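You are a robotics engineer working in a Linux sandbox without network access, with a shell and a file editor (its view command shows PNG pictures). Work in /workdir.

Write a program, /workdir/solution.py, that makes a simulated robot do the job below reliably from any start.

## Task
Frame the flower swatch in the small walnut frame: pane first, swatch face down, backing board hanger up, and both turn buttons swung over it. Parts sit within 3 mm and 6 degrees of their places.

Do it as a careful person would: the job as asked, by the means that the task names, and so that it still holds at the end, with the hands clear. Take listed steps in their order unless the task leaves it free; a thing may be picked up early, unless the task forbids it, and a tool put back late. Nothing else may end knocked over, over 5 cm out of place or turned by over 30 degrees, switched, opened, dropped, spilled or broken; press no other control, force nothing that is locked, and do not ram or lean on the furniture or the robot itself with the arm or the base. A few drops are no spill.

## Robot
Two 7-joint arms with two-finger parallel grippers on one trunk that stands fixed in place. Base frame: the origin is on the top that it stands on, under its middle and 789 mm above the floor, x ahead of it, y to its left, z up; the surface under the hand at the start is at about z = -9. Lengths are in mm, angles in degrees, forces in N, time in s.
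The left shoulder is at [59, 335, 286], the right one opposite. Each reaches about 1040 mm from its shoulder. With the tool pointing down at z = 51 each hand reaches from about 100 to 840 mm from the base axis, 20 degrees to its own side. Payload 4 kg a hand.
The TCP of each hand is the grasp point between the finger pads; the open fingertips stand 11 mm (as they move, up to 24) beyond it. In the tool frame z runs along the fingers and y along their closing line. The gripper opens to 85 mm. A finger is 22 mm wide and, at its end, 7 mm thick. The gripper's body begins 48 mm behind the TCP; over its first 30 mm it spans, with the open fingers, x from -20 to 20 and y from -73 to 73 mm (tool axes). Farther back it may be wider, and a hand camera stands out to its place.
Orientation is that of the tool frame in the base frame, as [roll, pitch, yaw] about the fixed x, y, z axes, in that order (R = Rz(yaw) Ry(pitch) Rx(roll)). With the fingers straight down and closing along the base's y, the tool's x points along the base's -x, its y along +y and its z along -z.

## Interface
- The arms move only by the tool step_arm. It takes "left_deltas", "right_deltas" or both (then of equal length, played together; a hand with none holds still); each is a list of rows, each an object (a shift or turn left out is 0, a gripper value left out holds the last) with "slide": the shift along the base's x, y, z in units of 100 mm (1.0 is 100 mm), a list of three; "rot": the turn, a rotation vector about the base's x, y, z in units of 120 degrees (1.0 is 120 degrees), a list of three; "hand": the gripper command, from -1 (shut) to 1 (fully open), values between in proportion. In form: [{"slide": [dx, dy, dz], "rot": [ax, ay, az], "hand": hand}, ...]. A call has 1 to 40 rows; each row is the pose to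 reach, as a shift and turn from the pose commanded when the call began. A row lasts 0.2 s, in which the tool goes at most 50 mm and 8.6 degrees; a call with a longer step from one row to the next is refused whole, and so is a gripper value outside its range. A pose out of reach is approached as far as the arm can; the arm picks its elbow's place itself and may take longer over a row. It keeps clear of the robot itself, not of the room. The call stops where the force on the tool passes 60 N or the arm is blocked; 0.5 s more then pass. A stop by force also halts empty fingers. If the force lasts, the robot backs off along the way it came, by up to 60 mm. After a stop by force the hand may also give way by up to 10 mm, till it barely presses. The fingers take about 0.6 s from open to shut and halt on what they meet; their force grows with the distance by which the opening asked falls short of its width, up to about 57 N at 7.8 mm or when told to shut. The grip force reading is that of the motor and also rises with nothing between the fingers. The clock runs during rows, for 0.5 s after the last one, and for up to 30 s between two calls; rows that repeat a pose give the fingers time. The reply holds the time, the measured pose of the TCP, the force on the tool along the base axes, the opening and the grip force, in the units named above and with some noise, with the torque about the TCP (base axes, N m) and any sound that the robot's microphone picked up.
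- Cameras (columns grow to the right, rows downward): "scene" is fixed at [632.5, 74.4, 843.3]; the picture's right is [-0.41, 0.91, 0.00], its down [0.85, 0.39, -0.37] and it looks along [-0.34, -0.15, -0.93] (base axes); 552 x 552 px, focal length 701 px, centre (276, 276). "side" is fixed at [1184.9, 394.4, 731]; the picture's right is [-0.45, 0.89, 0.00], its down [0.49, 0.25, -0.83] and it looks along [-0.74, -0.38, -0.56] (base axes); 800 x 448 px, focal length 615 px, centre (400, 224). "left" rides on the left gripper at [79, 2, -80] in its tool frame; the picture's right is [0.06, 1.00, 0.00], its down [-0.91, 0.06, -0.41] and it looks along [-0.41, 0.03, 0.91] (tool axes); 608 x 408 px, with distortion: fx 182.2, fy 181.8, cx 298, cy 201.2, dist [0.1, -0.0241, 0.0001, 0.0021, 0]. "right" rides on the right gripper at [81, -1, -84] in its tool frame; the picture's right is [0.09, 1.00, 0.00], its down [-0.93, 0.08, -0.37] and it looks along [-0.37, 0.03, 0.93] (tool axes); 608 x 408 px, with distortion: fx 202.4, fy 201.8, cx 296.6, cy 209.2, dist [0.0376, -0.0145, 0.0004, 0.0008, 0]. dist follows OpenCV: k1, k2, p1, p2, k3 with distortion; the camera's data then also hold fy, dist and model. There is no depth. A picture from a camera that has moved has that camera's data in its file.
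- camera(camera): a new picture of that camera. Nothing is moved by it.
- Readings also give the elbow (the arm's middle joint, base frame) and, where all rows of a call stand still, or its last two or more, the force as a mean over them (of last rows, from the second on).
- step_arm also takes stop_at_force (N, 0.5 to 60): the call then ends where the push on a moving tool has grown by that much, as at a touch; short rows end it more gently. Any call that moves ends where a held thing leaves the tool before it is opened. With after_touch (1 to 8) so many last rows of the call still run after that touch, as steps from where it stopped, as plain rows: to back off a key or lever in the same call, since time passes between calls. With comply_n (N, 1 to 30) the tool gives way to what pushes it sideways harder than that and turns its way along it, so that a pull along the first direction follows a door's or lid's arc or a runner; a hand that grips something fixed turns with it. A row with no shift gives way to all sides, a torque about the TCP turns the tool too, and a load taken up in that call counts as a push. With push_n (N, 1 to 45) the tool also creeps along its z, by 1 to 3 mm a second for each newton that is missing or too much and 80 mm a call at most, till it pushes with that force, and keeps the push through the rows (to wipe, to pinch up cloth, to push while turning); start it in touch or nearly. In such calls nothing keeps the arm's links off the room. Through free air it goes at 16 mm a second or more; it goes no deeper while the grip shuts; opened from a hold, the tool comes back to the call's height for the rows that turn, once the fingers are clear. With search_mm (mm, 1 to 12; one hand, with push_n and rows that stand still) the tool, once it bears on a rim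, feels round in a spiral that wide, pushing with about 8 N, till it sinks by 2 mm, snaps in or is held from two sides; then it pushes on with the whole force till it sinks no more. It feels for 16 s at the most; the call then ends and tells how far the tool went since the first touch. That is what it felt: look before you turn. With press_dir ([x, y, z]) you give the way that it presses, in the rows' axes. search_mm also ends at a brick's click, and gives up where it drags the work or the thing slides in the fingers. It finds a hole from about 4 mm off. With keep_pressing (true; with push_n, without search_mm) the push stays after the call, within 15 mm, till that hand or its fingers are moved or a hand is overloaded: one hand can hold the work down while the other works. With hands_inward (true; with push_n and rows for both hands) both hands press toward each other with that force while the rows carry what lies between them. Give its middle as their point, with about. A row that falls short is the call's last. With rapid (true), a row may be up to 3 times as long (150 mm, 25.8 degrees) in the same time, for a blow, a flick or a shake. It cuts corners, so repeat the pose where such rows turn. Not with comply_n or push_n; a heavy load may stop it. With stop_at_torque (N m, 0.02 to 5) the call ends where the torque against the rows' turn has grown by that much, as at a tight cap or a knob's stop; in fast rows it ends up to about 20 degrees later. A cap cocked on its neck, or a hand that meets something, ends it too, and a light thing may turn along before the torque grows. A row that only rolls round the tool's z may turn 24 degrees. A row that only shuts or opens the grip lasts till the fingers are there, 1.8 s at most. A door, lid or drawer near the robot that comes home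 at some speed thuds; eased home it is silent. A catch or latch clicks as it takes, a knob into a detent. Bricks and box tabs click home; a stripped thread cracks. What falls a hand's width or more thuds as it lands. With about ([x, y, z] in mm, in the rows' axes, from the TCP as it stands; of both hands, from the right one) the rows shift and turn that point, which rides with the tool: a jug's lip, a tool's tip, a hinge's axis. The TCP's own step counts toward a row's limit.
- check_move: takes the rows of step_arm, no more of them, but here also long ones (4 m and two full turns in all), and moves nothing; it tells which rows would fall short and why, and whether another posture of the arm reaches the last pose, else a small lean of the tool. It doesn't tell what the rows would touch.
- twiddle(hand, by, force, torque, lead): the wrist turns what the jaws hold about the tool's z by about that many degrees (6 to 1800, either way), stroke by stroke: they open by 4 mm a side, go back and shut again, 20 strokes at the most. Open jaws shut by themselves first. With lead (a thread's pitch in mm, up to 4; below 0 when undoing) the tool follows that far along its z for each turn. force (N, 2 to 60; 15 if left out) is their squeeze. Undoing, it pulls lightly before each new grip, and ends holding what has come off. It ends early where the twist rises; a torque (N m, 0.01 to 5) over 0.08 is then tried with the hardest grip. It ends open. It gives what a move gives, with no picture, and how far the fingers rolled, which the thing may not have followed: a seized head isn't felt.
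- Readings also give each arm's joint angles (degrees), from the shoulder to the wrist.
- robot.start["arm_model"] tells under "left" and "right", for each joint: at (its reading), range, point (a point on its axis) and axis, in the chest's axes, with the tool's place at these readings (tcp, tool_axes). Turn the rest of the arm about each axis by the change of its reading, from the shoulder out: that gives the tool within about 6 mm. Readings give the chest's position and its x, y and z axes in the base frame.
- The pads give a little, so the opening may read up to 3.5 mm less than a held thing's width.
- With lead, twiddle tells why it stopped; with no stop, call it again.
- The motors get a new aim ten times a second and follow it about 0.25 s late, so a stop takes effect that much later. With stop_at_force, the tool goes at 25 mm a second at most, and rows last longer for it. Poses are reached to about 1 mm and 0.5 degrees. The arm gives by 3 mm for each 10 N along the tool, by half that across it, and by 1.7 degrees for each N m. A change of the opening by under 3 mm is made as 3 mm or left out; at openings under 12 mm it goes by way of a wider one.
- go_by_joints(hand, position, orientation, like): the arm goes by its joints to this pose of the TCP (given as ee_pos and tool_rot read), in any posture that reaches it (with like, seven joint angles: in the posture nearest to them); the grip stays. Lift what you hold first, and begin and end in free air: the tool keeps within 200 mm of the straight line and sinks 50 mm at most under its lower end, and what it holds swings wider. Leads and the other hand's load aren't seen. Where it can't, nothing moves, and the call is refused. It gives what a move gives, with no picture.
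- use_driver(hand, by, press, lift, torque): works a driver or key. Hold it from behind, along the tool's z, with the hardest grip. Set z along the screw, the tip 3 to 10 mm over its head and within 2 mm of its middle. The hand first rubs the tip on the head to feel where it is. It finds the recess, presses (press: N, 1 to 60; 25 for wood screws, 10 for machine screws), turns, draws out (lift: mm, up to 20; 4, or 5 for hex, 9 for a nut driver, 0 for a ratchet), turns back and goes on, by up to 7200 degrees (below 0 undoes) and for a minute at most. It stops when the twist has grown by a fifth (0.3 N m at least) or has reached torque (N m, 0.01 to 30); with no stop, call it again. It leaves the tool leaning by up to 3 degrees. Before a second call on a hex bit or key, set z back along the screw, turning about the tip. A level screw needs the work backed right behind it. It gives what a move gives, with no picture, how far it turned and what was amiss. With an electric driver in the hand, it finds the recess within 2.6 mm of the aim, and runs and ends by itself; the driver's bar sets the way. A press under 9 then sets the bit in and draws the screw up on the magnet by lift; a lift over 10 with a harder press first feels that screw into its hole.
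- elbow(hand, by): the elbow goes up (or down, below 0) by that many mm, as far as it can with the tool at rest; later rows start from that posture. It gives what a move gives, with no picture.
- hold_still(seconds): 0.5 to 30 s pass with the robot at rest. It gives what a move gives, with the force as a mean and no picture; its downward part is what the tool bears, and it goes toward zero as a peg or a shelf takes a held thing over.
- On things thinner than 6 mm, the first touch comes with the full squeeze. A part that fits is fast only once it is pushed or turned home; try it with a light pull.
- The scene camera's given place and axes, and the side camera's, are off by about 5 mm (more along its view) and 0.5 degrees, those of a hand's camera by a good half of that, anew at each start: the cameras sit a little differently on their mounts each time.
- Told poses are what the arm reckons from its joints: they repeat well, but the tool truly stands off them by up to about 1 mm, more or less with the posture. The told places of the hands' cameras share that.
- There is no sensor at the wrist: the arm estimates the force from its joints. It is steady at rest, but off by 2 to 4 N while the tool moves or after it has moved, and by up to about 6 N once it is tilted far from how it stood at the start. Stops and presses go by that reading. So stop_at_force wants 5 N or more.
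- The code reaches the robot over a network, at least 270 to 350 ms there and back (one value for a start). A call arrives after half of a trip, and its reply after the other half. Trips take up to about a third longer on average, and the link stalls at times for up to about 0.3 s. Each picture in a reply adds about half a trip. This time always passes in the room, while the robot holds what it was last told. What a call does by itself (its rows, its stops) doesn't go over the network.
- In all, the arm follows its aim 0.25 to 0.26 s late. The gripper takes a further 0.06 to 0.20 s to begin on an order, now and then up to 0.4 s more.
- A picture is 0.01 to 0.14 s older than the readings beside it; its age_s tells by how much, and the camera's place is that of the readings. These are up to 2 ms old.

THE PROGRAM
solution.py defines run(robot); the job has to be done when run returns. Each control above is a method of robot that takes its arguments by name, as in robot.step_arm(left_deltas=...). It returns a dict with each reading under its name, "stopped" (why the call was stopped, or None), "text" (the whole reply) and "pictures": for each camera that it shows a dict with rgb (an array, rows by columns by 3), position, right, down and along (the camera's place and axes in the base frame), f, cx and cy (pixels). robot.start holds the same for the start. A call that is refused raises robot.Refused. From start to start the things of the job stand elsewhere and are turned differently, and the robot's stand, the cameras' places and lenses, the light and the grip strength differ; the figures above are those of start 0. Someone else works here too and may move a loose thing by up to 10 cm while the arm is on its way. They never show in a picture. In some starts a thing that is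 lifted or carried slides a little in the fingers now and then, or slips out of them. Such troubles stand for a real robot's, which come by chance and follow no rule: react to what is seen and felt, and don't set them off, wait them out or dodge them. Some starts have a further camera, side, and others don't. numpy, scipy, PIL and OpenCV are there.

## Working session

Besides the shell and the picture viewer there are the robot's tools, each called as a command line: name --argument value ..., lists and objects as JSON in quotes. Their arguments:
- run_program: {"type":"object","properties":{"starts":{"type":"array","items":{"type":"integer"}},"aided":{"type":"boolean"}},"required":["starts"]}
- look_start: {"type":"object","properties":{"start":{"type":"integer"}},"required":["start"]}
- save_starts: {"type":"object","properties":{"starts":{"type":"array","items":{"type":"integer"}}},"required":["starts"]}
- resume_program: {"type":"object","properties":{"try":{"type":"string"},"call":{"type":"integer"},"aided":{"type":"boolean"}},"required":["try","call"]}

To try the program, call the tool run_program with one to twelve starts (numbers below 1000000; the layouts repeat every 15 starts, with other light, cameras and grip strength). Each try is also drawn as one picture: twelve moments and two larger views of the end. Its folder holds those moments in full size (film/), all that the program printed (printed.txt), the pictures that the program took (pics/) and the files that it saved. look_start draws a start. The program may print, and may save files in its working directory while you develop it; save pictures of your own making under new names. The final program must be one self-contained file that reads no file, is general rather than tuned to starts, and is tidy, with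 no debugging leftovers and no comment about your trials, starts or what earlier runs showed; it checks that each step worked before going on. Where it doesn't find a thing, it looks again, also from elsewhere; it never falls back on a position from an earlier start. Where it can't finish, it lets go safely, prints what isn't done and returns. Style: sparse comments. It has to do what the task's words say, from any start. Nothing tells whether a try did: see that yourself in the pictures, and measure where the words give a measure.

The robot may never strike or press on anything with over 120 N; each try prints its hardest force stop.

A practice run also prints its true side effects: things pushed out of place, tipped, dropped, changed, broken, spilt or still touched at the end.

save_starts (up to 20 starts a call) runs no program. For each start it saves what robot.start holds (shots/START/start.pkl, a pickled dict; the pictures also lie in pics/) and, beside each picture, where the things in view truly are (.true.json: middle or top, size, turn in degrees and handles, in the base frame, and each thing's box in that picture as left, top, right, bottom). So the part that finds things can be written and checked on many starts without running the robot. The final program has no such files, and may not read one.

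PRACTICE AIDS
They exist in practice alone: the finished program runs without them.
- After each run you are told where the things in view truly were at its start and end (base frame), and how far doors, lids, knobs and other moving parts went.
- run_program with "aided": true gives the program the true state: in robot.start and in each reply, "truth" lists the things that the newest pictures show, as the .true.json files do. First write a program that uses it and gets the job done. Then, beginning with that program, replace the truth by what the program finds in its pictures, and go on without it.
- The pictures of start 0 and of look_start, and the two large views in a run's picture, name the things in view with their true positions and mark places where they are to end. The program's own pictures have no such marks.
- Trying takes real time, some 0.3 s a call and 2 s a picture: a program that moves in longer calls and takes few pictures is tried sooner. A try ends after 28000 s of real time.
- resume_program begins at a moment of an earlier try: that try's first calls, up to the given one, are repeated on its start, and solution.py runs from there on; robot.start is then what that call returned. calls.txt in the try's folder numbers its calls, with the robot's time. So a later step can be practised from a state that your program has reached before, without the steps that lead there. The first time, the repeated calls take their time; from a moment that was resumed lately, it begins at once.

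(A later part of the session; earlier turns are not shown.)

```bash
cd /workdir && sed -n 520,1000p solution.py
```

```text
    return Fit(pose, scale, weights[best].mean(), len(moves) / len(shape.edges) / len(views))


def mount_error(view, tool, opening):
    """The correction, in the tool frame, that puts a hand camera where its view of the pads says."""
    origin = apply(inv(tool), pos(view.pose))
    told = tool @ shift(origin)
    found = fit(finger_shape(opening, origin), told, 1, [view], [2.5, 2.5, 2.5, 0.3, 0.3, 0.3, 0])
    return inv(tool) @ told @ inv(found.pose) @ tool, found.support


# ---------------------------------------------------------------- searching

CELL = 2.5
TALLEST, SPAN = 175, 1.35


def level_grid(centre, radius, cell=CELL):
    count = 2 * int(radius / cell) + 1
    return patch([(count - 1) * cell] * 2, 0, (count, count)).reshape(count, count, 3) + centre


def spot(name, view, centre, radius, scales, count=5):
    """The likeliest poses and scales of a thing that lies about level within radius of centre."""
    shape = SHAPES[name]
    middles = shape.edges[:, :2, :2].mean(1)
    axes = np.abs(shape.edges[:, 2]).argmax(1)
    margin = int(np.abs(middles).max() * max(scales) / CELL) + 2
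    grid = level_grid(centre + Z * shape.edges[0, 0, 2], radius + margin * CELL)
    layers = np.dstack([view.colours(grid), likeness(LOOKS[name], view.tones(grid)) * view.sees(grid)])
    size, half, found = len(grid), len(grid) // 2, []

    def gathered(maps, points):
        corners = np.round(points[:, :2] / CELL).astype(int) + margin
        return sum(m[y:y + size - 2 * margin, x:x + size - 2 * margin] for m, (x, y) in zip(maps, corners)) / len(points)

    for yaw in range(0, 180, 4):
        turned = cv2.warpAffine(layers, cv2.getRotationMatrix2D((half, half), yaw, 1), (size, size))
        colours, like = turned[..., :3].copy(), cv2.blur(turned[..., 3], (3, 3))
        slopes = [cv2.blur(cv2.Sobel(colours, -1, x, y, scale=1 / 4), (1 + 4 * y, 1 + 4 * x)) ** 2 @ np.ones(3, np.float32)
                  for x, y in ((1, 0), (0, 1))]
        clutter = cv2.blur(slopes[0] + slopes[1], (7, 7)) + 200
        edges = [cv2.GaussianBlur(cv2.dilate(slope / (slope + clutter), None), (3, 3), 0) for slope in slopes]
        for scale in scales:
            score = (gathered([edges[axis] for axis in axes], middles * scale) ** 2
                     * (0.1 + gathered(itertools.repeat(like), shape.face * scale)))
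            rows, columns = np.nonzero((score == cv2.dilate(score, np.ones((15, 15)))) & (score > 0.02))
            found += [(score[r, c], yaw, scale, c + margin - half, r + margin - half) for r, c in zip(rows, columns)]
    picks = []
    for _, yaw, scale, x, y in sorted(found, reverse=True)[:600]:
        pose = flat_pose(centre, yaw) @ shift([x * CELL, y * CELL, 0])
        if all(norm(pos(pose) - pos(other)) > 14 or abs(wrap(yaw - yaw_of(other), 180)) > 18 for other, _ in picks):
            picks.append((pose, scale))
        if len(picks) == count:
            break
    return picks


def resemblance(name, found, views, blockers=(), looks=None):
    """How much the visible part of a fitted face has the colour of the thing."""
    face = apply(found.pose, SHAPES[name].face * found.scale)
    seen = np.concatenate([view.tones(face)[view.sees(face, blockers)] for view in views])
    return likeness(looks or LOOKS[name], seen).mean() if len(seen) else 0


def shows_ledge(sheet, views, blockers):
    """Whether the frame's ledge shows through a sheet in the pocket, as a sharp-edged dark band."""
    outward = np.array(outline(SHEET - 14, 0))[:, 2]
    points = apply(sheet.pose, np.array([ring(SHEET - 14, 0) + outward * step for step in (1, 3, 5)]) * sheet.scale)
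    inner, band, outer = np.hstack([view.tones(points)[:, view.sees(points, blockers).all(0), 2] for view in views])
    return np.sum(inner - band - np.maximum(band - outer, 0) > 0.03) > 0.3 * len(band)


def rating(name, found, views, blockers=(), framed=False):
    """Near 1 for a fit that surely shows the thing."""
    colour = resemblance(name, found, views, blockers)
    if name not in THICKNESS:
        return (found.support / 0.8) ** 3 * colour * min(1, found.shown / 0.3) ** 3
    odds = {other: resemblance(name, found, views, blockers, LOOKS[other]) for other in THICKNESS}
    if framed:
        odds["pane"] *= 3 if shows_ledge(found, views, blockers) else 0.5
        odds["board"] *= 3 if shows_hanger(found, views) else 0.5
    else:
        odds[name] *= 1.5
    return found.support ** 4 * (colour + 0.1) * (odds[name] == max(odds.values())) * min(1, found.shown / 0.75) ** 3


def shows_flowers(swatch, views):
    """Whether the swatch's face is up: it is pink, or, washed out by glare, shows one pattern in both views."""
    grid = apply(swatch.pose, patch((SHEET - 18) * swatch.scale, THICKNESS["swatch"], (69, 37))).reshape(37, 69, 3)
    greys = [view.colours(grid)[..., 0] for view in views]
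    details = [ndimage.gaussian_filter(grey, 1.2) - ndimage.gaussian_filter(grey, 3) for grey in greys]
    clear = ndimage.binary_erosion(np.all([view.sees(grid) for view in views], 0), iterations=2)
    face, back = (resemblance("swatch", swatch, views, looks=[look]) for look in LOOKS["swatch"])
    pattern = np.sum(details[0] * details[1] * clear) / max(clear.sum(), 1)
    return max(pattern, 0.2) ** 2 * face > 0.2 * back


def shows_hanger(board, views):
    top = THICKNESS["board"] + HANGER[2]
    hanger = Shape(outline(HANGER, top, piece=7), patch(HANGER[:2] - 6, top, (4, 2)))
    return fit(hanger, board.pose, board.scale, views, [0.5, 0.5, 0.5, 0, 0, 0.5, 0]).support > 0.42


def centred_on_ribs(rest, views, blockers):
    """Shadows can mislead a fit to the rest's outline, but they make the tops of its ribs stand out."""
    grid = apply(rest.pose, patch((REST[0] - 30, 140), 0, (25, 141))).reshape(141, 25, 3)
    seen = np.array([view.sees(grid, blockers) for view in views])
    count = seen.sum((0, 2))
    light = np.sum(seen * [view.tones(grid)[..., 2] for view in views], (0, 2)) / np.maximum(count, 1)
    ridge = ndimage.gaussian_filter1d(light, 1.5) - ndimage.gaussian_filter1d(light, 5)
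    ridge = np.maximum(ridge, 0) * (ndimage.minimum_filter1d(count, 9) > 2)
    both = np.sqrt(ridge[:-2 * RIB_OFFSET] * ridge[2 * RIB_OFFSET:])
    offset = both.argmax() - len(both) // 2
    if both.max() < 0.12 or abs(offset) < 3:
        return rest
    return rest._replace(pose=rest.pose @ shift(Y * offset), scale=1)


def button_pose(frame, scale, end, angle):
    """Origin at the screw, x along the button; angle 0 lies along the rim, 90 over the pocket."""
    return frame @ turn(Z * 180 * end) @ shift(X * PIVOT * scale) @ turn(Z * (90 + angle))


def button_angle(frame, scale, end, views):
    angles = np.arange(-135, 225, 2)
    fin = np.array([[x, 0, z] for x in (8, 11, 14, 17) for z in (2, 5, 8, 11)]) * scale
    points = np.array([apply(button_pose(frame, scale, end, angle), fin) for angle in angles])
    seen = np.array([view.sees(points) for view in views])
    brass = np.array([view.tones(points) @ [-0.5, 1, 0] for view in views])
    brass = np.sum(brass * seen, (0, 2)) / (seen.sum((0, 2)) + 1)
    weights = np.maximum(brass - 0.6 * brass.max() - 0.4 * np.median(brass), 1e-9)
    return np.average(angles, weights=weights * (np.abs(angles - angles[brass.argmax()]) < 30))


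def watches(view, points):
    """Whether a view from above would find tall things at these points."""
    rays = points - pos(view.pose)
    return view.sees(points) & (np.abs(rays[..., :2]).max(-1) < -rays[..., 2] * SPAN)


def raised_points(view, others, table):
    """Points well above the table on which a view and its neighbours agree."""
    def enlarged(values):
        return cv2.resize(values.astype(np.float32), None, fx=4, fy=4)

    def around(values):
        return cv2.blur(values, (9, 9))

    def detail(source, points):
        grey = np.log(source.at(enlarged(source.project(points)))[..., 0] + 20)
        grey = cv2.GaussianBlur(grey, (0, 0), 0.7) - cv2.GaussianBlur(grey, (0, 0), 2.5)
        return grey, enlarged(ndimage.binary_erosion(source.sees(points))) / np.sqrt(around(grey ** 2) + 2e-5)

    eye = pos(view.pose)
    rays = level_grid([*eye[:2], table], (eye[2] - table) * SPAN, 4 * CELL) - eye
    shares = 1 / np.arange(0.27, 2.5, 0.04)
    (own, own_gain), agreement = detail(view, eye + rays), []
    for share in shares:
        scores = [around(own * grey) * gain for grey, gain in (detail(other, eye + rays * share) for other in others)]
        agreement.append(own_gain * (np.mean if share < 0.9 else np.max)(scores, 0))
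    agreement = np.array(agreement)
    raised = agreement.max(0) > np.maximum(agreement[shares >= 0.9].max(0) + 0.08, 0.5)
    raised = ndimage.binary_opening(raised, np.ones((2, 2)))
    return eye + enlarged(rays)[raised] * shares[agreement.argmax(0)[raised], None]


def tall_points(views, table):
    """The raised points that at least two views of a sweep find, thinned out."""
    clouds = [raised_points(b, [a, c], table) for a, b, c in zip(views, views[1:], views[2:])]
    points = np.vstack([a[cKDTree(b).query(a)[0] < 6] for a, b in itertools.combinations(clouds, 2)])
    cells, counts = np.unique(np.round(points / 10), axis=0, return_counts=True)
    points = cells[counts >= 3] * 10
    return points[cKDTree(points).query(points, [4])[0][:, 0] < 25]


def bare_table(view, grid):
    """Where a level grid shows nothing but the plain top."""
    seen = cv2.GaussianBlur(view.tones(grid), (0, 0), 0.8)
    edges = np.abs(seen - cv2.GaussianBlur(seen, (0, 0), 2.5)).sum(-1)
    return view.sees(grid) & (norm(seen[..., :2]) < 0.16) & (cv2.blur(edges, (3, 3)) < 0.05)


# ---------------------------------------------------------------- moving about and finding things

PARTS = ("pane", "swatch", "board")
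# Height of each part's underside over the frame's rim once it is seated.
SEAT = {"pane": -9.3, "swatch": -7.3, "board": -4.6}
HIGH = 210


class HandCamera:
    def __init__(self, arm):
        self.arm, self.mounts = arm, []
        self.calibrate(arm.robot.start["pictures"][arm.name])

    def calibrate(self, picture):
        if self.arm.opening > FULL_OPENING - 1.5:
            mount, support = mount_error(View(picture), self.arm.pose, FULL_OPENING)
            if support > 0.75:
                self.mounts.append(mount)

    def shot(self):
        picture = self.arm.robot.camera(camera=self.arm.name)["pictures"][self.arm.name]
        self.calibrate(picture)
        return picture, self.arm.pose, self.arm.opening

    def view(self, shot=None):
        picture, tool, opening = shot or self.shot()
        view = View(picture, hand_boxes(tool, opening))
        view.pose = tool @ np.mean(self.mounts or [np.eye(4)], 0) @ inv(tool) @ view.pose
        return view


class Bench:
    """Both arms, the cameras, and what is known of the things on the table."""

    def __init__(self, robot):
        self.robot = robot
        self.arms = [Arm(robot, "left"), Arm(robot, "right")]
        self.cameras = {arm: HandCamera(arm) for arm in self.arms}
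        self.feet = [arm.shoulder[:2] for arm in self.arms] + [np.zeros(2)]
        self.parked = set()
        self.berths = {arm: [tool_pose(arm.shoulder + apply(turn(Z * angle * arm.outward), X * 370),
                                       (angle - 60) * arm.outward) for angle in (0, 20, 40, 60, 85)] for arm in self.arms}
        eye, along = (np.array(robot.start["pictures"]["scene"][key]) for key in ("position", "along"))
        self.middle = eye - along * eye[2] / along[2]
        self.load = self.tall = self.mapped = np.zeros((0, 3))
        self.table, self.scale, self.measures = 0.0, 1.0, []
        self.known, self.buttons = {}, [0, 0]
        self.setbacks, self.dice = [], np.random.default_rng(0)
        self.scene = self.pair = self.focus = None
        self.choice = self.arms[0], self.arms[0].pose

    def crowding(self, poses, margin):
        """The cost of the hand's coming into the margin round tall things."""
        offsets = np.array([apply(T, HAND_BALLS[:, :3]) for T in poses])[:, :, None] - self.tall
        offsets[..., 2] = np.maximum(offsets[..., 2] - 10, 0)
        return np.max(HAND_BALLS[:, 3:] + margin - norm(offsets), initial=0) ** 2 / 50

    def route(self, arm, a, b, step=30, heights=(35, 80, 130, HIGH)):
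        """A way from a to b that keeps the fingers and their load over the things between; an empty hand arches high."""
        lowest = np.vstack([self.load, patch((22, 70), 20, (2, 2))])
        direct = [a] + arm.line(a, b, step)
        arch = [0 if len(self.load) else min(35 + min(norm(pos(T - end)[:2]) for end in (a, b)), HIGH) for T in direct]
        paths = [[shift(Z * max(0, self.table + max(height, least) - apply(T, lowest)[:, 2].min())) @ T
                  for T, least in zip(direct, arch)] for height in heights]
        path = paths[np.argmin([self.crowding([a, b] + path, 55) + height / 40 for path, height in zip(paths, heights)])]
        return arm.line(a, path[0], step) + path[1:] + arm.line(path[-1], b, step)

    def go(self, arm, T, **how):
        self.parked.discard(arm)
        arm.follow(self.route(arm, arm.aim, T, **how))

    def park(self, arm, wide=False):
        """Takes an arm just out of the other's way, or wide, out of the fixed cameras' sight of the work."""
        berths = self.berths[arm]
        edge = max((pos(thing.pose)[1] * arm.outward for thing in self.known.values()),
                   default=self.middle[1] * arm.outward + 100)
        k = sum(pos(T)[1] * arm.outward < edge + (330 if wide else 240) for T in berths[:-1])
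        if (wide or arm not in self.parked) and gap(arm.aim, berths[k])[0] > 20:
            try:
                self.go(arm, berths[k])
            except Trouble:
                if gap(arm.pose, berths[k])[0] < 250 and not arm.wound_up():
                    del berths[max(k, 1):]
                raise
            finally:
                if arm.wound_up() and pos(arm.pose)[2] > self.table + HIGH:
                    arm.unwind()
        self.parked.add(arm)

    def reach(self, arm, poses):
        """How many of the poses the arm can go to in turn."""
        legs = [self.route(arm, a, b) for a, b in zip([arm.aim] + poses, poses)]
        stride = max(4, sum(map(len, legs)) // (40 - len(legs)) + 1)
        legs = [leg[::-stride][::-1] for leg in legs]
        return np.searchsorted(np.cumsum([len(leg) for leg in legs]), arm.reach(sum(legs, [])), "right")

    def choose(self, options, purpose):
        """Takes options of (cost, tool poses, plan); gives an arm and a good plan that it can reach.

        Choices like those that led to setbacks are avoided.
        """
        ranked = []
        for arm, (cost, poses, plan) in itertools.product(self.arms, options):
            strain = max(arm.strain(T) for T in poses)
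            if strain < 50:
                turning = sum(gap(a, b)[1] for a, b in zip([arm.aim] + poses, poses))
                cost += strain + self.crowding(poses, 35) + turning / 200 + (arm in self.parked)
                cost += self.dice.random() * min(len(self.setbacks), 3)
                cost += sum(0.5 + 4 * close(poses[0], T, 40, 30) for other, T in self.setbacks if other is arm)
                ranked.append((cost, len(ranked), arm, poses, plan))
        dead_ends = {arm: [] for arm in self.arms}
        for _, _, arm, poses, plan in sorted(ranked):
            if len(dead_ends[arm]) > 25 or any(np.allclose(poses[:len(end)], end) for end in dead_ends[arm]):
                continue
            self.park(self.arms[arm is self.arms[0]])
            if arm.wound_up():
                self.park(arm)
            count = self.reach(arm, poses)
            if count == len(poses):
                if self.map_round(poses):
                    return self.choose(options, purpose)
                self.choice = arm, poses[0]
                return arm, plan
            dead_ends[arm].append(poses[:count + 1])
        raise NoWay(f"neither hand can {purpose}")

    def pictures(self, options):
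        """Views from each pose of the best option of (cost, tool poses)."""
        arm, poses = self.choose([(cost, poses, poses) for cost, poses in options], "get a view")
        shots = []
        for T in poses:
            try:
                self.go(arm, T)
            except Trouble:
                if not (arm.cornered and close(arm.pose, T, 15, 10)):
                    raise
            if arm.opening < FULL_OPENING - 3:
                arm.grip(FULL_OPENING)
            shots.append(self.cameras[arm].shot())
        return [self.cameras[arm].view(shot) for shot in shots]

    def look_at(self, pose, slants=(0, 20)):
        """Takes a close pair of views, diagonal to the thing's edges."""
        swings = [(slant / 13, side * slant) for slant in slants for side in SIDES[:4 if slant else 1]]
        self.pair = self.pictures([
            (cost + (distance - 170) / 20,
             [tool_pose(pos(pose), yaw_of(pose) + heading, swing) @ shift([distance / 4 - 80, y, 82 - distance])
              for y in (-45, 45)])
            for heading in (45, 135, 225, 315) for cost, swing in swings for distance in (170, 260)])
        self.focus = pos(pose)

    def sweep(self, centre, count, across=90):
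        """Views from a zigzag high over centre, best in the direction across and well away from the robot."""
        above, options = [max(centre[0], 200), centre[1], self.table + 290], []
        for turned, stride in itertools.product(range(0, 360, 20), (36, 24)):
            poses = [tool_pose(above, across + turned) @ shift([stride * (k - (count - 1) / 2) - 90, 25 * (-1) ** k, 0])
                     @ turn(Y * 12) for k in range(count)]
            cramped = max(200 - self.from_feet(np.array(poses)[:, :3, 3]).min(), 0)
            options.append((2 - stride / 18 + abs(wrap(turned, 180)) / 20 + cramped / 8, poses))
        return self.pictures(options)

    def from_feet(self, points):
        return cKDTree(self.feet).query(np.asarray(points)[..., :2])[0]

    def map_tall_things(self, places):
        axes = np.linalg.svd((places - places.mean(0)) * [1, 1, 0])[2]
        centre = ((places @ axes.T).max(0) + (places @ axes.T).min(0)) @ axes / 2
        views = self.sweep(centre, 10, bearing(axes[0]) + 90)
        grid = level_grid([*centre[:2], self.table + TALLEST], 400, 20)
        self.mapped = np.vstack([self.mapped, grid[sum(watches(view, grid) for view in views) > 4]])
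        points = np.unique(np.vstack([self.tall, tall_points(views, self.table)]), axis=0)
        self.tall = points[self.from_feet(points) > 105]

    def map_round(self, poses):
        """Looks for tall things where the hand would be low and none were looked for yet; tells if it did."""
        balls = np.vstack([apply(T, HAND_BALLS[:, :3]) + (side - Z) * HAND_BALLS[:, 3:] for T in poses for side in SIDES])
        low = balls[(balls[:, 2] < self.table + TALLEST) & (balls[:, 0] > 100) & (self.from_feet(balls) > 120)]
        new = low[cKDTree(self.mapped[:, :2]).query(low[:, :2])[0] > 35]
        if len(new):
            self.mapped = np.vstack([self.mapped, new])
            with contextlib.suppress(NoWay):
                self.map_tall_things(new)
        return len(new) > 0

    def solids(self, names):
        return [b for name in names if name in self.known for b in boxes_of(SHAPES[name], *self.known[name][:2])]

    def headroom(self, points, but):
        """How far each point can sink before it meets the table or a known thing."""
        room, solids = points[:, 2] - self.table, self.solids(set(self.known) - {but})
        solids += [box(button_pose(self.known["frame"].pose, self.scale, end, angle), *BUTTON * self.scale)
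                   for end, angle in enumerate(self.buttons)]
        for to_box, low, high in solids:
            local = apply(to_box, points)
            over = np.all((local[:, :2] > low[:2] - 1.5) & (local[:, :2] < high[:2] + 1.5), 1)
            room = np.where(over, np.minimum(room, local[:, 2] - high[2]), room)
        return room

    def seat(self, name):
        return self.known["frame"].pose @ shift(Z * SEAT[name] * self.scale)

    def over_pocket(self, pose):
        return "frame" in self.known and norm((pos(pose) - pos(self.known["frame"].pose))[:2]) < 4

    def pocket_fits(self, name, views):
        """Fits of a part that is seated in the frame, or has one side on the rim."""
        starts = [self.seat(name)]
        for out, length in zip(SIDES, [*SHEET, *SHEET]):
            slope = np.cross(out, Z) * np.degrees(-SEAT[name] / length)
            starts.append(starts[0] @ shift(out * 4) @ turn_about(-out * length * self.scale / 2, slope))
        return [fit(SHAPES[name], start, self.scale, views, [2.5, 2.5, 0.8, 1.5, 1.5, 2, 0], self.solids(["frame"]))
                for start in starts]

    def candidates(self, name, views, centre, radius, fits=(), blockers=None):
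        """Pairs of (score, fit) for a thing near centre, best first."""
        sized = self.measures and name != "rest"
        stereo, loose = len(views) > 1, name in PARTS
        if blockers is None:
            blockers = self.solids(set(["board"] if loose else PARTS) - {name})
        tilt = loose * (10 if stereo else 3)
        spread = [4, 4, stereo * (name != "rest") * 8, tilt, tilt, 4, 0.5 if sized else 4]
        scales = [self.scale] if sized else [0.93, 0.99, 1.05]
        starts = spot(name, views[0], np.array([*centre[:2], self.table + (10 if loose else 15)]), radius, scales)
        fits = list(fits) + [fit(SHAPES[name], pose, scale, views, spread, blockers) for pose, scale in starts]
        scores = [rating(name, found, views, blockers, stereo and self.over_pocket(found.pose)) for found in fits]
        return sorted(zip(scores, fits), key=lambda pair: -pair[0])

    def overviews(self):
        """Views of the table, each with the middle of what it shows, from ever more places."""
        for arm in self.arms:
            self.park(arm, wide=True)
        self.scene = View(self.robot.camera(camera="scene")["pictures"]["scene"])
        yield self.scene, self.middle
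        if "side" in self.robot.start["pictures"]:
            yield View(self.robot.camera(camera="side")["pictures"]["side"]), self.middle
        for centre in (self.middle, self.middle - Y * 220, self.middle + Y * 220):
            yield self.sweep(centre, 1)[0], centre

    def survey(self, names):
        """Notes roughly where the named things are."""
        for view, middle in self.overviews():
            for name in names:
                self.known.pop(name, None)
                for score, found in self.candidates(name, [view], middle, 480)[:1]:
                    if score > 0.3:
                        self.known[name] = found
            if self.known:
                return
        raise Trouble("none of the things is in sight")

    def guesses(self, name):
        if name in self.known:
            yield self.known[name].pose
        for view, middle in self.overviews():
            yield from (found.pose for score, found in self.candidates(name, [view], middle, 480)[:2] if score > 0.15)

    def in_focus(self, pose):
        return self.pair is not None and norm(pos(pose) - self.focus) < 40

    def note_frame(self, found):
        """The frame's size and height do not change, so all looks at it count toward them."""
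        self.measures.append((found.scale, pos(found.pose)[2]))
        self.scale, rim = np.median(self.measures, 0)
        self.table = rim - FRAME_HEIGHT * self.scale
        found = fit(SHAPES["frame"], shift(Z * (rim - pos(found.pose)[2])) @ found.pose, self.scale, self.pair,
                    [0.7, 0.7, 0, 0, 0, 0.5, 0], self.solids(PARTS))
        self.known["frame"] = found
        self.buttons = [button_angle(found.pose, self.scale, end, self.pair) for end in (0, 1)]

    def find(self, name):
        """Measures a thing from close by, searching for it if it is not where it was."""
        for pose in self.guesses(name):
            for _ in range(2):
                if not self.in_focus(pose):
                    self.look_at(pose)
                framed = name in PARTS and self.in_focus(self.known["frame"].pose)
                fits = self.pocket_fits(name, self.pair) if framed else []
                ranked = self.candidates(name, self.pair, pos(pose), 130, fits)
                if not ranked:
                    break
                score, found = ranked[0][0], turned_like(ranked[0][1], pose)
                as_expected = close(found.pose, pose, 15, 12)
                if score < (0.25 if not as_expected else 0.17 if name == "pane" else 0.08):
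                    break
                self.known[name], pose = found, found.pose
                if self.in_focus(pose):
                    if name == "frame":
                        self.note_frame(found)
                    return pose
        raise Trouble(f"the {name} was not found")


# ---------------------------------------------------------------- the job

# pose is the tool's in the part's frame; a grip on_floor is found by touching what the part lies on.
Grip = collections.namedtuple("Grip", "cost pose width play squeeze on_floor")
Scoop = collections.namedtuple("Scoop", "edge ahead slope depth side offset stand lean way")
TRIES = 20
```

```bash
cd /workdir && sed -n 1000,1320p solution.py
```

```text
TRIES = 20
PINCH_DEPTH = 20
SLOPES = (35, 44, 53)
LEANS = (0, -15, 15, -28, 28)
# The outside of a finger's linkage, seen from the fingertip: x along the finger, z toward the other one.
KNUCKLE = np.vstack([np.linspace([-42, y, -32], [-92, y, -58], 9) for y in (-12, -4, 4, 12)])


def sine(angle):
    return np.sin(np.radians(angle))


def cosine(angle):
    return np.cos(np.radians(angle))


def tips_at(point, heading, lean, opening):
    """The tool leaning about its closing line, its tips over point and their lowest corner level with it."""
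    return (flat_pose(point + Z * 11 * abs(sine(lean)), heading) @ DOWN @ turn(Y * lean)
            @ shift(-Z * tip_reach(opening)))


def pusher(point, heading, swing):
    """Shut fingers for a push toward -x, with their lowest leading corner at point."""
    T = tool_pose(np.zeros(3), heading, swing)
    x, y, z = apply(T, patch((22, 14), tip_reach(0), (2, 2))).T
    return shift(np.subtract(point, [x.min(), y.mean(), z.min()])) @ T


def face_grip(free_length, lean=0, offset=0):
    """The tool holding an upright sheet by its faces, seen from the middle of the sheet's lower edge."""
    return tips_at([-offset, 0, free_length], 0, lean, 3)


def scoop_pose(scoop, tip, opening):
    """The tool sloping down toward a sheet, with the end of its lower pad at tip."""
    along = scoop.ahead * cosine(scoop.slope) - Z * sine(scoop.slope)
    up = scoop.ahead * sine(scoop.slope) + Z * cosine(scoop.slope)
    T = shift(tip + up * opening / 2 - along * tip_reach(opening))
    T[:3, :3] = np.column_stack([np.cross(up * scoop.side, along), up * scoop.side, along])
    return T


class Job(Bench):
    def __init__(self, robot):
        super().__init__(robot)
        self.working = self.hold = None
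        self.board_moved = self.flowers = False
        self.sheet_squeeze = 0.5

    @property
    def width(self):
        return SHEET[1] * self.scale

    # Taking and setting down

    def approach(self, arm, name, T, opening):
        """Hovers at T and makes sure that the thing is still where it was measured."""
        self.working, self.pair, before = arm, None, self.known[name]
        arm.grip(opening)
        self.go(arm, T)
        views = [self.cameras[arm].view()]
        found = fit(SHAPES[name], before.pose, self.scale, views, [2, 2, 0.6, 0.3, 0.3, 1.5, 0])
        if (found.support < 0.6 * before.support or gap(found.pose, before.pose)[0] > 7
                or resemblance(name, found, views) < 0.15):
            raise Trouble(f"the {name} is no longer where it was")

    def lower(self, arm, T):
        if arm.touch(T, force=12):
            raise Trouble("the fingers were stopped on the way down")

    def hanger_grips(self):
        grips = []
        for k, lean in itertools.product(range(4), LEANS + (40, 52)):
            width = HANGER[1 - k % 2] * self.scale
            grips.append(Grip(abs(lean) / 8 + k % 2 * 2, tips_at(Z * 5.5, 90 * k, lean, width), width, 18, 8, False))
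        return grips

    def edge_grips(self, name):
        """Grips across a flat part's width, as deep as the things under and beside it allow."""
        part, width, grips = self.known[name].pose, self.width, []
        squeeze = self.sheet_squeeze if name == "swatch" else 6
        tips = np.vstack([patch((22, 11), tip_reach(width), (7, 3), (0, side * (width / 2 + 7.2))) for side in (-1, 1)])
        for lean in (0, -12, 12, -25, 25):
            choices = []
            for offset in range(-20, 21, 2):
                pose = tips_at(X * offset, 0, lean, width)
                room = self.headroom(apply(part @ pose, tips), name).min()
                depth = min(room - 1.5, 6.5)
                if depth > 1:
                    cost = abs(lean) / 10 + abs(offset) / 6 + (6.5 - depth) * 0.8
                    choices.append(Grip(cost, shift(-Z * depth) @ pose, width, 9, squeeze, False))
                elif room > -2.5 and abs(lean) > 20:
                    cost = 9 + abs(offset - 10 * np.sign(lean)) / 4
                    choices.append(Grip(cost, pose, width, 7, min(squeeze, 4), True))
            for grip in sorted(choices, key=lambda choice: choice.cost)[:1]:
                grips += [grip, grip._replace(pose=grip.pose @ HALF_TURN)]
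        return grips

    def take(self, name, grips, places):
        """Lifts a part so that it can go to one of the (cost, pose) places; gives the arm, grip and place."""
        part = self.known[name].pose
        arm, (grip, place) = self.choose(
            [(grip.cost + cost, [part @ grip.pose, place @ way @ grip.pose], (grip, place @ way))
             for grip in grips for cost, place in places for way in (np.eye(4), HALF_TURN)], f"take the {name}")
        T, up = part @ grip.pose, part[:3, 2]
        self.approach(arm, name, shift(up * 25) @ T, grip.width + grip.play)
        arm.move(shift(up * (6 if grip.on_floor else 12)) @ T, 10)
        if grip.on_floor:
            arm.touch(shift(-up * 7) @ T)
            # The pads only get down beside something as thin as the pane when they are pressed.
            T = shift(-up * (1.8 if name == "pane" else 0)) @ arm.aim
            arm.move(T, free=False)
        else:
            self.lower(arm, T)
        shut = grip.width - grip.squeeze
        arm.grip(max(grip.width + 2, shut + 3.2))
        arm.grip(shut, shut)
        if not grip.width - 2.5 < arm.opening < grip.width + 1.8:
            raise Trouble(f"the fingers did not close on the {name}")
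        self.hold = T, arm.opening
        self.load = apply(inv(grip.pose), patch(SHEET * self.scale, 0, (2, 2)))
        arm.move(shift(Z * 12) @ T, 6)
        return arm, grip, place

    def release(self, arm, opening):
        arm.grip(opening)
        self.hold, self.load = None, self.load[:0]
        arm.move(shift(Z * 30) @ arm.aim, 15)
        self.working = None

    def set_down(self, name, grips, places):
        arm, grip, place = self.take(name, grips, places)
        self.go(arm, shift(Z * 22) @ place @ grip.pose, step=25)
        held = inv(self.in_hand(arm, name, grip.pose, self.cameras[arm].view())) @ arm.pose
        arm.touch(shift(Z * (1 if name == "swatch" else -3)) @ place @ held)
        self.release(arm, grip.width + grip.play)
        self.known[name] = self.known[name]._replace(pose=place)

    def in_hand(self, arm, name, held, view):
        found = fit(SHAPES[name], arm.pose @ inv(held), self.scale, [view], [2.5, 2.5, 2.5, 3, 3, 2, 0])
        if found.support < 0.55:
            raise Trouble(f"the {name} does not sit in the hand as it was taken")
        return found.pose

    def frame_in(self, view, blockers):
        """Measures the frame past the thing in the hand, wherever it has got to."""
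        before = self.known["frame"].pose
        found = fit(SHAPES["frame"], before, self.scale, [view], [2, 2, 0.6, 0, 0, 1.5, 0], blockers)
        ranked = [(2 * rating("frame", found, [view], blockers), found)]
        ranked += [pair for pair in self.candidates("frame", [view], pos(before), 140, blockers=blockers)
                   if gap(pair[1].pose, before)[0] > 4]
        score, found = max(ranked, key=lambda pair: pair[0])
        if score < 0.25:
            raise Trouble("the frame is no longer in sight")
        return turned_like(found, before)

    def drop_in(self, name, grips):
        """Brings a part level over the pocket, lines it up by sight, and lets it in."""
        arm, grip, place = self.take(name, grips, [(0, self.seat(name))])
        way, held = inv(self.seat(name)) @ place, grip.pose

        def glance():
            view = self.cameras[arm].view()
            part = self.in_hand(arm, name, held, view)
            return inv(part) @ arm.pose, self.frame_in(view, [box(part, *block(SHEET * self.scale + 3, 0, 3))])

        for _ in range(5):
            # From over the rim, the camera sees none of the frame's outer walls.
            frame, eye = self.known["frame"].pose, apply(way @ held, EYE) * [1, 1, 0]
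            inside = np.append(FRAME - RIM, 0) * self.scale / 2
            hover = frame @ shift(eye.clip(-inside, inside) - eye + Z * 30) @ way @ held
            self.go(arm, hover if self.reach(arm, [hover]) else frame @ shift(Z * 30) @ way @ held, step=25)
            held, self.known["frame"] = glance()
            if gap(frame, self.known["frame"].pose)[0] > 4:
                continue
            frame = self.known["frame"].pose
            arm.move(shift(Z * 24) @ frame @ way @ held, 15)
            for _ in range(3):
                fingers = apply(held, patch((22, grip.width), tip_reach(grip.width), (2, 2)))[:, 2].min()
                arm.settle(shift(Z * max(2, 1.3 - fingers)) @ frame @ way @ held)
                before, (held, found) = held, glance()
                if gap(held, before)[0] < 0.8 and gap(held, before)[1] < 2:
                    break
            if gap(frame, found.pose)[0] < 4:
                break
        else:
            raise Trouble(f"the {name} could not be lined up with the pocket")
        if name == "board":
            arm.touch(shift(-Z * 12) @ arm.aim)
        self.release(arm, grip.width + grip.play)
        self.known[name] = self.known[name]._replace(pose=self.seat(name))

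    def nudge(self, name):
        """Pushes the side of a part that lies on the rim toward the pocket."""
        frame = self.known["frame"].pose
        part = inv(frame) @ self.known[name].pose
        part = part @ HALF_TURN if part[0, 0] < 0 else part
        pushes = []
        for k, out in enumerate(SIDES):
            half = SHEET[k % 2] * self.scale / 2
            # A button takes up one half of each short side.
            for offset in (-28, 0, 28) if k % 2 else (-15,):
                edge = apply(part, out * half + np.cross(Z, out) * offset)
                pushes.append((edge @ out - half + min(edge[2], 0) / 2 - abs(offset) / 30, k, offset, edge @ out, half))
        _, k, offset, start, end = max(pushes)
        out = apply(turn(Z * 90 * k), X) @ frame[:3, :3].T
        start = max(start, end + 1.5) + 3
        swings = [np.zeros(3)] + [axis * lean for axis in (X, -X, -Y) for lean in (15, 28)]
        poses = [frame @ turn(Z * 90 * k) @ pusher([start, offset, 0], heading, swing)
                 for heading in (0, 180) for swing in swings]
        arm, T = self.choose([((180 - tilt_of(T)) / 8, [T], T) for T in poses], f"nudge the {name}")
        self.working, self.pair = arm, None
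        arm.grip(0)
        self.go(arm, shift(Z * 15) @ T)
        if not arm.touch(shift(-Z * 5) @ T) or gap(arm.aim, T)[0] > 4:
            raise Trouble("the frame's rim was not where it was seen")
        T = shift(Z * 0.6) @ arm.aim
        arm.settle(T)
        arm.move(shift(out * (end + 0.2 - start)) @ arm.aim, 2, free=False)
        arm.move(shift(out * 4) @ arm.aim)
        self.release(arm, 0)

    def drag_clear(self, name):
        """Bears on a sheet that leaves the fingers no room, and slides it into the open."""
        sheet, options = self.known[name].pose, []
        if self.headroom(pos(sheet)[None], name)[0] < pos(sheet)[2] - self.table - 1:
            raise NoWay(f"the {name} lies where it can be neither gripped nor slid")
        edges, wings = (apply(sheet, points) for points in (ring(SHEET, 2), patch((30, SHEET[1] + 44), 2, (3, 9))))
        for heading, length in itertools.product(range(0, 360, 15), (20, 40, 60, 90)):
            way = apply(turn(Z * heading), X * length)
            swept = np.vstack([edges + way * t for t in (0.25, 0.5, 0.75, 1)])
            goal = [*(pos(sheet) + way)[:2], self.table]
            cost = (60 * sum(np.mean(self.headroom(points, name) < 0) for points in (swept, wings + way))
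                    + length / 40 + max(self.overhang(np.array(goal)), 0) / 8
                    + max(190 - self.from_feet(goal), 0) / 10
                    - 3 * bare_table(self.scene, level_grid(goal, 45)).mean())
            for half, lean in itertools.product((90, 270), LEANS):
                T = flat_pose(apply(sheet, Z * THICKNESS[name]), yaw_of(sheet)) @ tips_at(Z * 0, half, lean, 20)
                options.append((cost + abs(lean) / 10, [T, shift(way) @ T], (T, way)))
        arm, (T, way) = self.choose(sorted(options, key=lambda option: option[0])[:120], f"reach the {name}")
        self.approach(arm, name, shift(Z * 25) @ T, 20)
        arm.touch(shift(-Z * 8) @ T)
        arm.move(shift(-Z * 2) @ arm.aim, free=False)
        arm.move(shift(way) @ arm.aim, 6, free=False)
        self.release(arm, 20)

    # The buttons

    def fin_pose(self, end, angle, heading, lean):
        return (button_pose(self.known["frame"].pose, self.scale, end, angle)
                @ tips_at([14 * self.scale, 0, 4.5], heading, lean, 3))

    def covers_button(self, name, end, angle):
        fin = apply(inv(self.known[name].pose) @ button_pose(self.known["frame"].pose, self.scale, end, angle), [12, 0, 6])
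        return fin[2] < 0 and np.all(np.abs(fin[:2]) < SHEET / 2 + 6)

    def lead_fin(self, options, purpose, bear_down):
        """Pinches a button's fin and leads it through the poses of one of the (cost, poses) options."""
        arm, poses = self.choose([(cost, poses[::len(poses) // 4], poses) for cost, poses in options], purpose)
        self.approach(arm, "frame", shift(Z * 22) @ poses[0], 14)
        arm.move(shift(Z * 12) @ poses[0], 8)
        self.lower(arm, poses[0])
        arm.grip(0, 0)
        if not 1.2 < arm.opening < 5.5:
            raise Trouble("the fingers did not close on the button")
        poses = [shift(-Z * bear_down) @ T for T in poses]
        arm.move(poses[0], free=False)
        arm.follow(poses, free=False)
        self.release(arm, 14)

    def swing_button(self, end, goal):
        """Bearing down keeps the frame from turning along; in a tight spot the swing takes two strokes."""
        start = self.buttons[end]
        count = 4 * int(abs(goal - start) / 24) + 5
        self.lead_fin([(abs(lean) / 5 + 12 * (1 - share),
                        [self.fin_pose(end, start + (goal - start) * t, heading, lean) for t in np.linspace(0, share, count)])
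                       for share in (1, 0.5) for heading in (0, 180) for lean in LEANS], "swing a button", 1.5)

    def shut_button(self, end):
        """The fin ends where the fingers led it, so it falls short by as much as the frame has turned along."""
        for _ in range(3):
            before = self.known["frame"].pose
            self.swing_button(end, 90)
            turned = wrap(yaw_of(self.find("frame")) - yaw_of(before))
            if abs(turned) < 3 or abs(self.buttons[end] + turned - 90) > 12:
                return
            self.buttons[end] = 90 - turned

    def draw_frame_clear(self):
        """Draws the frame a little way by its far button if it is too near the robot to work on; tells if so."""
        frame = self.known["frame"].pose
        pivots = np.array([pos(button_pose(frame, self.scale, end, 0)) for end in (0, 1)])
        distances = norm(pivots[:, None, :2] - self.feet)
        near, foot = np.unravel_index(distances.argmin(), distances.shape)
        if distances.min() > 136:
            return False
        way = np.append(unit(pos(frame)[:2] - self.feet[foot]), 0) * min(146 - distances.min(), 40)
        self.lead_fin([(abs(lean) / 5, [shift(way * t) @ self.fin_pose(1 - near, self.buttons[1 - near], heading, lean)
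                                        for t in np.linspace(0, 1, 13)])
                       for heading in (0, 180) for lean in LEANS], "draw the frame clear", 0.3)
        return True

    # Turning a sheet over

    def rib_places(self):
        """Places for a sheet across the ribs."""
        return [self.known["rest"].pose @ shift(X * x) @ turn(Z * 90) for x in (-70, -35, 0, 35, 70)]

    def scoops(self, name):
        """Ways to slide one finger under a long edge of a part, with room for its tip and its knuckle."""
        sheet = self.known[name].pose
        for sign, slope in itertools.product((-1, 1), SLOPES):
            ahead = unit(sheet[:3, 1] * [sign, sign, 0])
            edges = [apply(sheet, [x, -sign * self.width / 2, 0]) for x in np.arange(-21, 22, 1.5)]
            knuckle = apply(turn(Y * slope), KNUCKLE) + Z
            under = np.vstack([patch((22, 26), 0.8 - 7 * cosine(slope), (3, 8)), knuckle - X * 4, knuckle + X * 13])
            under = apply(turn(Z * bearing(ahead)), under)
            depths = [self.headroom(edge + under, name).min(initial=7.5) for edge in edges]
            best = np.argmax(np.minimum(depths, 5.1) - np.abs(np.linspace(-1, 1, len(edges))))
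            if depths[best] > 3 and abs(sheet[2, 0]) < 0.25:
```

```bash
cd /workdir && sed -n 1320,1620p solution.py
```

```text
            if depths[best] > 3 and abs(sheet[2, 0]) < 0.25:
                for side in (-1, 1):
                    offset = (pos(sheet) - edges[best]) @ np.cross(Z, ahead) * side
                    yield Scoop(edges[best], ahead, slope, depths[best], side, offset, None, 0, None)

    def scoop_options(self):
        """Each scoop with each place to stand the swatch on and each way to bring it to the pocket."""
        options = []
        for scoop, stand in itertools.product(self.scoops("swatch"), self.rib_places()):
            T = scoop_pose(scoop, scoop.edge + scoop.ahead * 12, 14)
            stand = stand if stand[:3, 0] @ T[:3, 0] > 0 else stand @ HALF_TURN
            cost = ((scoop.slope - SLOPES[0]) / 3 + abs(scoop.offset) / 8 + norm(pos(stand) - scoop.edge) / 100
                    + (gap(stand, self.known["rest"].pose)[0] / 70) ** 2)
            for lean, way in itertools.product(LEANS, (np.eye(4), HALF_TURN)):
                held = face_grip(self.width - PINCH_DEPTH, lean)
                pocket = self.seat("swatch") @ way
                poses = [T, stand @ face_grip(self.width, 0, scoop.offset), stand @ held]
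                poses += [pocket @ turn(X * tilt * scoop.side) @ held for tilt in (0, 14 if self.flowers else -14)]
                options.append((cost + abs(lean) / 8, poses, scoop._replace(stand=stand, lean=lean, way=way)))
        return options

    def scoop_up(self, arm, name, scoop):
        """Pinches a part by its faces, near one long edge."""
        width, thick = self.width, THICKNESS[name]
        opening = max(14, (scoop.depth + 5.5) / cosine(scoop.slope))

        def tip(forward, up):
            return scoop.edge + scoop.ahead * forward + Z * up

        self.approach(arm, name, scoop_pose(scoop, tip(-4, 16), opening), opening)
        run = cosine(scoop.slope) / sine(scoop.slope)
        way = [scoop_pose(scoop, tip(*step), opening)
               for step in ((-3.5, -2.5), (2.5 * run + 1, -2.5), (scoop.depth * run + 2.5, -scoop.depth))]
        self.lower(arm, way[0])
        arm.follow(arm.line(way[0], way[1], 2.5) + arm.line(way[1], way[2], 2), free=False)
        # The near edge swings up about the far one while the fingers shut.
        angles, openings = [0, 4, 10, *np.arange(18, scoop.slope, 7)], [opening, opening * 0.62]
        openings += [0] * (len(angles) - 2)
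        arm.follow([scoop_pose(scoop, tip(scoop.depth * run + 2.5 + width * (1 - cosine(angle)),
                                          width * sine(angle) - scoop.depth), max(jaws, thick))
                    for angle, jaws in zip(angles, openings)], openings)
        self.pinched(arm, name, face_grip(width - 7, 0, scoop.offset))
        self.hold = arm.aim, arm.opening

    def pinched(self, arm, name, held):
        if not -1.5 < arm.opening - THICKNESS[name] < 2.3:
            raise Trouble(f"the {name} is not between the fingers")
        self.load = apply(inv(held), patch((SHEET[0], 0), 0, (2, 1)))

    def regrip(self, arm, T):
        """Lets an upright sheet stand on its edge and pinches it anew from T."""
        arm.grip(13)
        arm.move(T, 5)
        arm.grip(0, 0)

    def right_board(self):
        """Stands an overturned board leaning the other way and lets it slide off the finger."""
        scoops, places = list(self.scoops("board")), self.free_places()
        if not scoops:
            self.set_down("board", self.edge_grips("board"), [(cost, shift(Z * HANGER[2]) @ T) for cost, T in places])
            return
        options = []
        for scoop, (cost, place), way, tilt in itertools.product(scoops, places, (np.eye(4), HALF_TURN), (45, 25)):
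            T = (place @ way @ shift([0, scoop.side * self.width / 2, 1]) @ turn(X * scoop.side * tilt)
                 @ face_grip(self.width - 4.5, 0, scoop.offset))
            options.append((cost - scoop.slope / 6 - tilt / 12 + abs(scoop.offset) / 8,
                            [scoop_pose(scoop, scoop.edge + scoop.ahead * 12, 14), T], (scoop, place, T)))
        arm, (scoop, place, T) = self.choose(options, "turn the board over")
        self.scoop_up(arm, "board", scoop)
        self.go(arm, T, step=12)
        arm.grip(14)
        self.hold = None
        self.known["board"] = self.known["board"]._replace(pose=place)
        arm.move(T @ shift(-Z * 14), 4)
        self.release(arm, 14)

    def lay_in(self, arm, scoop):
        """Stands the swatch against one long wall of the pocket and lets it down on its face along a finger."""
        wall, width = POCKET[1] * self.scale / 2, self.width
        held, front = face_grip(width - PINCH_DEPTH, scoop.lean), scoop.side if self.flowers else -scoop.side

        def base(across, height, tilt=0):
            return self.known["frame"].pose @ scoop.way @ shift([0, front * across, height]) @ turn(X * front * tilt)

        def pad_at(across, height=1.1, tilt=0):
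            return base(across, height, tilt) @ tips_at(Y * front * 25, 0, scoop.lean, 50)

        self.go(arm, scoop.stand @ face_grip(width - 4.5, 0, scoop.offset), step=12, heights=[20])
        self.regrip(arm, scoop.stand @ held)
        # Askew, the lower edge has room to spare on its way into the pocket.
        askew = turn(Z * 20) @ held
        for _ in range(3):
            self.pinched(arm, "swatch", held)
            self.go(arm, base(0, 20) @ askew, step=25)
            sheet = box(arm.pose @ inv(held), [-width, -3, -3], [width, 3, width + 10])
            before, self.known["frame"] = self.known["frame"], self.frame_in(self.cameras[arm].view(), [sheet])
            if gap(before.pose, self.known["frame"].pose)[0] < 4:
                break
        arm.move(base(0, 12) @ askew, 6)
        if arm.touch(base(0, SEAT["swatch"] + 1) @ askew):
            # An early touch means that the swatch has slid down in the fingers.
            self.regrip(arm, base(0, SEAT["swatch"]) @ askew)
            self.pinched(arm, "swatch", held)
        arm.move(base(0, -2.5) @ askew, 6)
        arm.move(base(wall - 2, -3, 14) @ held, 4, free=False)
        arm.grip(14)
        self.hold = None
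        self.known["swatch"] = self.known["swatch"]._replace(pose=self.seat("swatch"))
        arm.move(base(wall - 2, -3, 14) @ shift(-Z * 13) @ held, 5)
        arm.grip(26, 38, 50)
        stops = [arm.aim, pad_at(-0.5 * wall, 3, 5), pad_at(-wall - 3), pad_at(1.3 - wall), pad_at(-wall - 3)]
        arm.follow([T for a, b in zip(stops, stops[1:]) for T in arm.line(a, b, 3) + [b]])
        self.release(arm, 50)

    def fetch_swatch(self):
        self.flowers = shows_flowers(self.known["swatch"], self.pair)
        if not self.flowers:
            self.look_at(self.known["swatch"].pose, slants=[35])
            self.flowers = shows_flowers(self.known["swatch"], self.pair)
        if self.flowers and "rest" not in self.known:
            self.find("rest")
        if "rest" in self.known:
            with contextlib.suppress(NoWay):
                arm, scoop = self.choose(self.scoop_options(), "get under the swatch")
                self.scoop_up(arm, "swatch", scoop)
                self.lay_in(arm, scoop)
                return
        # With no room under it, the swatch is lifted by its edges, barely touching them.
        grips = self.edge_grips("swatch")
        self.sheet_squeeze = min(self.sheet_squeeze + 0.3, 1.2)
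        if self.flowers:
            self.set_down("swatch", grips, [(0, place) for place in self.rib_places()[1:-1]])
        else:
            self.drop_in("swatch", grips)

    # The steps; each acts once, or tells that it is done

    def refresh_rest(self, sheet):
        """Measures the rest in the views of a sheet; a sheet that lies level on it tells its height."""
        height, blockers = self.table + REST[2], self.solids(PARTS)
        if abs(pos(sheet)[2] - height) < 3.5 and tilt_of(sheet) < 3:
            height = pos(sheet)[2]

        def guesses():
            if "rest" in self.known:
                yield self.known.pop("rest")
            yield from (found for _, found in self.candidates("rest", self.pair, self.focus, 200)[:2])

        for guess in guesses():
            level = shift(Z * (height - pos(guess.pose)[2])) @ guess.pose
            fits = [fit(SHAPES["rest"], level @ shift(Y * y), 1, self.pair, [3, 3, 0, 0, 0, 3, 2.5], blockers)
                    for y in range(-18, 19, 9)]
            found = max(fits, key=lambda one: one.support * (abs(one.scale - 1) < 0.12)
                        * resemblance("rest", one, self.pair, blockers) ** 0.15)
            if rating("rest", found, self.pair, blockers) > 0.2:
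                self.known["rest"] = centred_on_ribs(found, self.pair, blockers)
                return

    def overhang(self, points):
        """How far points lie beyond the span of what is known to stand on the top."""
        hull = ConvexHull(self.feet + [pos(thing.pose)[:2] for thing in self.known.values()]).equations
        return np.max(points[..., :2] @ hull[:, :2].T + hull[:, 2], -1)

    def free_places(self):
        """Places for the board on the bare top."""
        board = self.known["board"].pose
        grid = level_grid([*pos(self.known["frame"].pose)[:2], self.table], 400)
        free = ndimage.binary_closing(bare_table(self.scene, grid), np.ones((2, 2)))
        free &= (self.from_feet(grid) > 80) & (cKDTree(self.tall[:, :2]).query(grid[..., :2])[0] > 40)
        for to_box, low, high in self.solids(set(self.known) - {"board"}):
            local = apply(to_box, grid)[..., :2]
            free &= np.any((local < low[:2] - 12) | (local > high[:2] + 12), -1)
        room = ndimage.distance_transform_edt(free) * CELL
        costs = np.maximum(66 - room, 0) / 2 + norm(grid - pos(board)) / 100
        costs[self.overhang(grid) > -10] = np.inf
        places = []
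        for _ in range(4):
            best = np.unravel_index(costs.argmin(), costs.shape)
            places += [(costs[best], flat_pose(grid[best], yaw_of(board) + yaw)) for yaw in (-45, 0, 45)]
            costs[norm(grid - grid[best]) < 50] = np.inf
        return places

    def get_bearings(self):
        self.survey(["board", "swatch", "pane", "frame", "rest"])
        self.map_tall_things(np.array([pos(thing.pose) for thing in self.known.values()]))
        self.find("frame")
        return True

    def board_in_the_way(self, name):
        if name not in self.known and not self.board_moved:
            return True
        if "board" not in self.known:
            return False
        points = np.vstack([apply(thing.pose, SHAPES[other].points * thing.scale)
                            for other, thing in self.known.items() if other in ("frame", "rest", name)])
        local = apply(inv(self.known["board"].pose), points)[:, :2]
        return np.all(np.abs(local) < SHEET * self.scale / 2 + 9, 1).any()

    def clear_board(self, name):
        self.find("board")
        if self.board_in_the_way(name):
            if shows_hanger(self.known["board"], self.pair):
                self.set_down("board", self.hanger_grips(), self.free_places())
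            else:
                self.right_board()
        self.board_moved = True
        self.survey(["board", *PARTS[PARTS.index(name):2], "frame", "rest"])

    def insert(self, name):
        if name != "board" and self.board_in_the_way(name):
            self.clear_board(name)
            return False
        buttons = self.buttons
        self.find("frame")
        part = inv(self.seat(name)) @ self.find(name)
        self.buttons = [old if self.covers_button(name, end, old) else self.buttons[end] for end, old in enumerate(buttons)]
        off, skew = norm(pos(part)[:2]), abs(wrap(yaw_of(part), 180))
        highest_edge = apply(part, SIDES * np.append(SHEET, 0) / 2)[:, 2].max()
        face_up = name == "swatch" and shows_flowers(self.known[name], self.pair)
        if off < 3 and skew < 5 and highest_edge < min(-SEAT[name] - 0.6, 6.7):
            if face_up:
                raise NoWay("the swatch lies face up in the frame")
            return True
        if self.draw_frame_clear():
            return False
        if max(self.buttons) > 14:
            self.swing_button(int(np.argmax(self.buttons)), -4)
        elif name == "board":
            if shows_hanger(self.known[name], self.pair):
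                self.drop_in(name, self.hanger_grips())
            else:
                self.right_board()
        elif off < 14 and skew < 20 and pos(part)[2] < 4 - SEAT[name] and not face_up:
            self.nudge(name)
        else:
            self.refresh_rest(self.known[name].pose)
            try:
                if name == "pane":
                    self.drop_in(name, self.edge_grips(name))
                else:
                    self.fetch_swatch()
            except NoWay:
                self.drag_clear(name)
        return False

    def shut_buttons(self):
        if not self.insert("board"):
            return False
        short = np.abs(np.subtract(self.buttons, 90))
        if short.max() < 12:
            return True
        if not self.draw_frame_clear():
            self.shut_button(int(short.argmax()))
        return False

    def back_off(self):
        """Takes what is still held back to where it was lifted, lets go and rises."""
        arm, self.pair = self.working, None
        with contextlib.suppress(Trouble):
            if self.hold and abs(arm.opening - self.hold[1]) < 1.2:
                self.go(arm, shift(Z * 22) @ self.hold[0], step=25)
                arm.touch(shift(Z) @ self.hold[0])
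        for _ in range(2):
            with contextlib.suppress(Trouble):
                if self.working:
                    self.release(arm, arm.opening + 12)
        for arm, other in itertools.permutations(self.arms):
            with contextlib.suppress(Trouble):
                if arm.cornered:
                    arm.get_free(other)

    def achieve(self, step, *details):
        self.setbacks, dead_ends = [], 0
        for attempt in range(TRIES):
            try:
                if step(*details):
                    return True
                self.setbacks += [self.choice] * (attempt > 1)
            except Trouble as trouble:
                print(f"Trying again: {trouble}")
                self.setbacks.append(self.choice)
                self.back_off()
                dead_ends += isinstance(trouble, NoWay)
                if dead_ends > 5:
                    break
        return False

    def run(self):
        steps = [("finding the frame", self.get_bearings)]
        steps += [(f"seating the {name}", self.insert, name) for name in PARTS]
        steps += [("swinging both buttons over the board", self.shut_buttons)]
        while steps and self.achieve(*steps[0][1:]):
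            del steps[0]
        for arm in self.arms:
            with contextlib.suppress(Trouble):
                self.park(arm)
        print("Not done: " + ", ".join(what for what, *_ in steps) if steps else "The swatch is framed.")


def run(robot):
    Job(robot).run()
```

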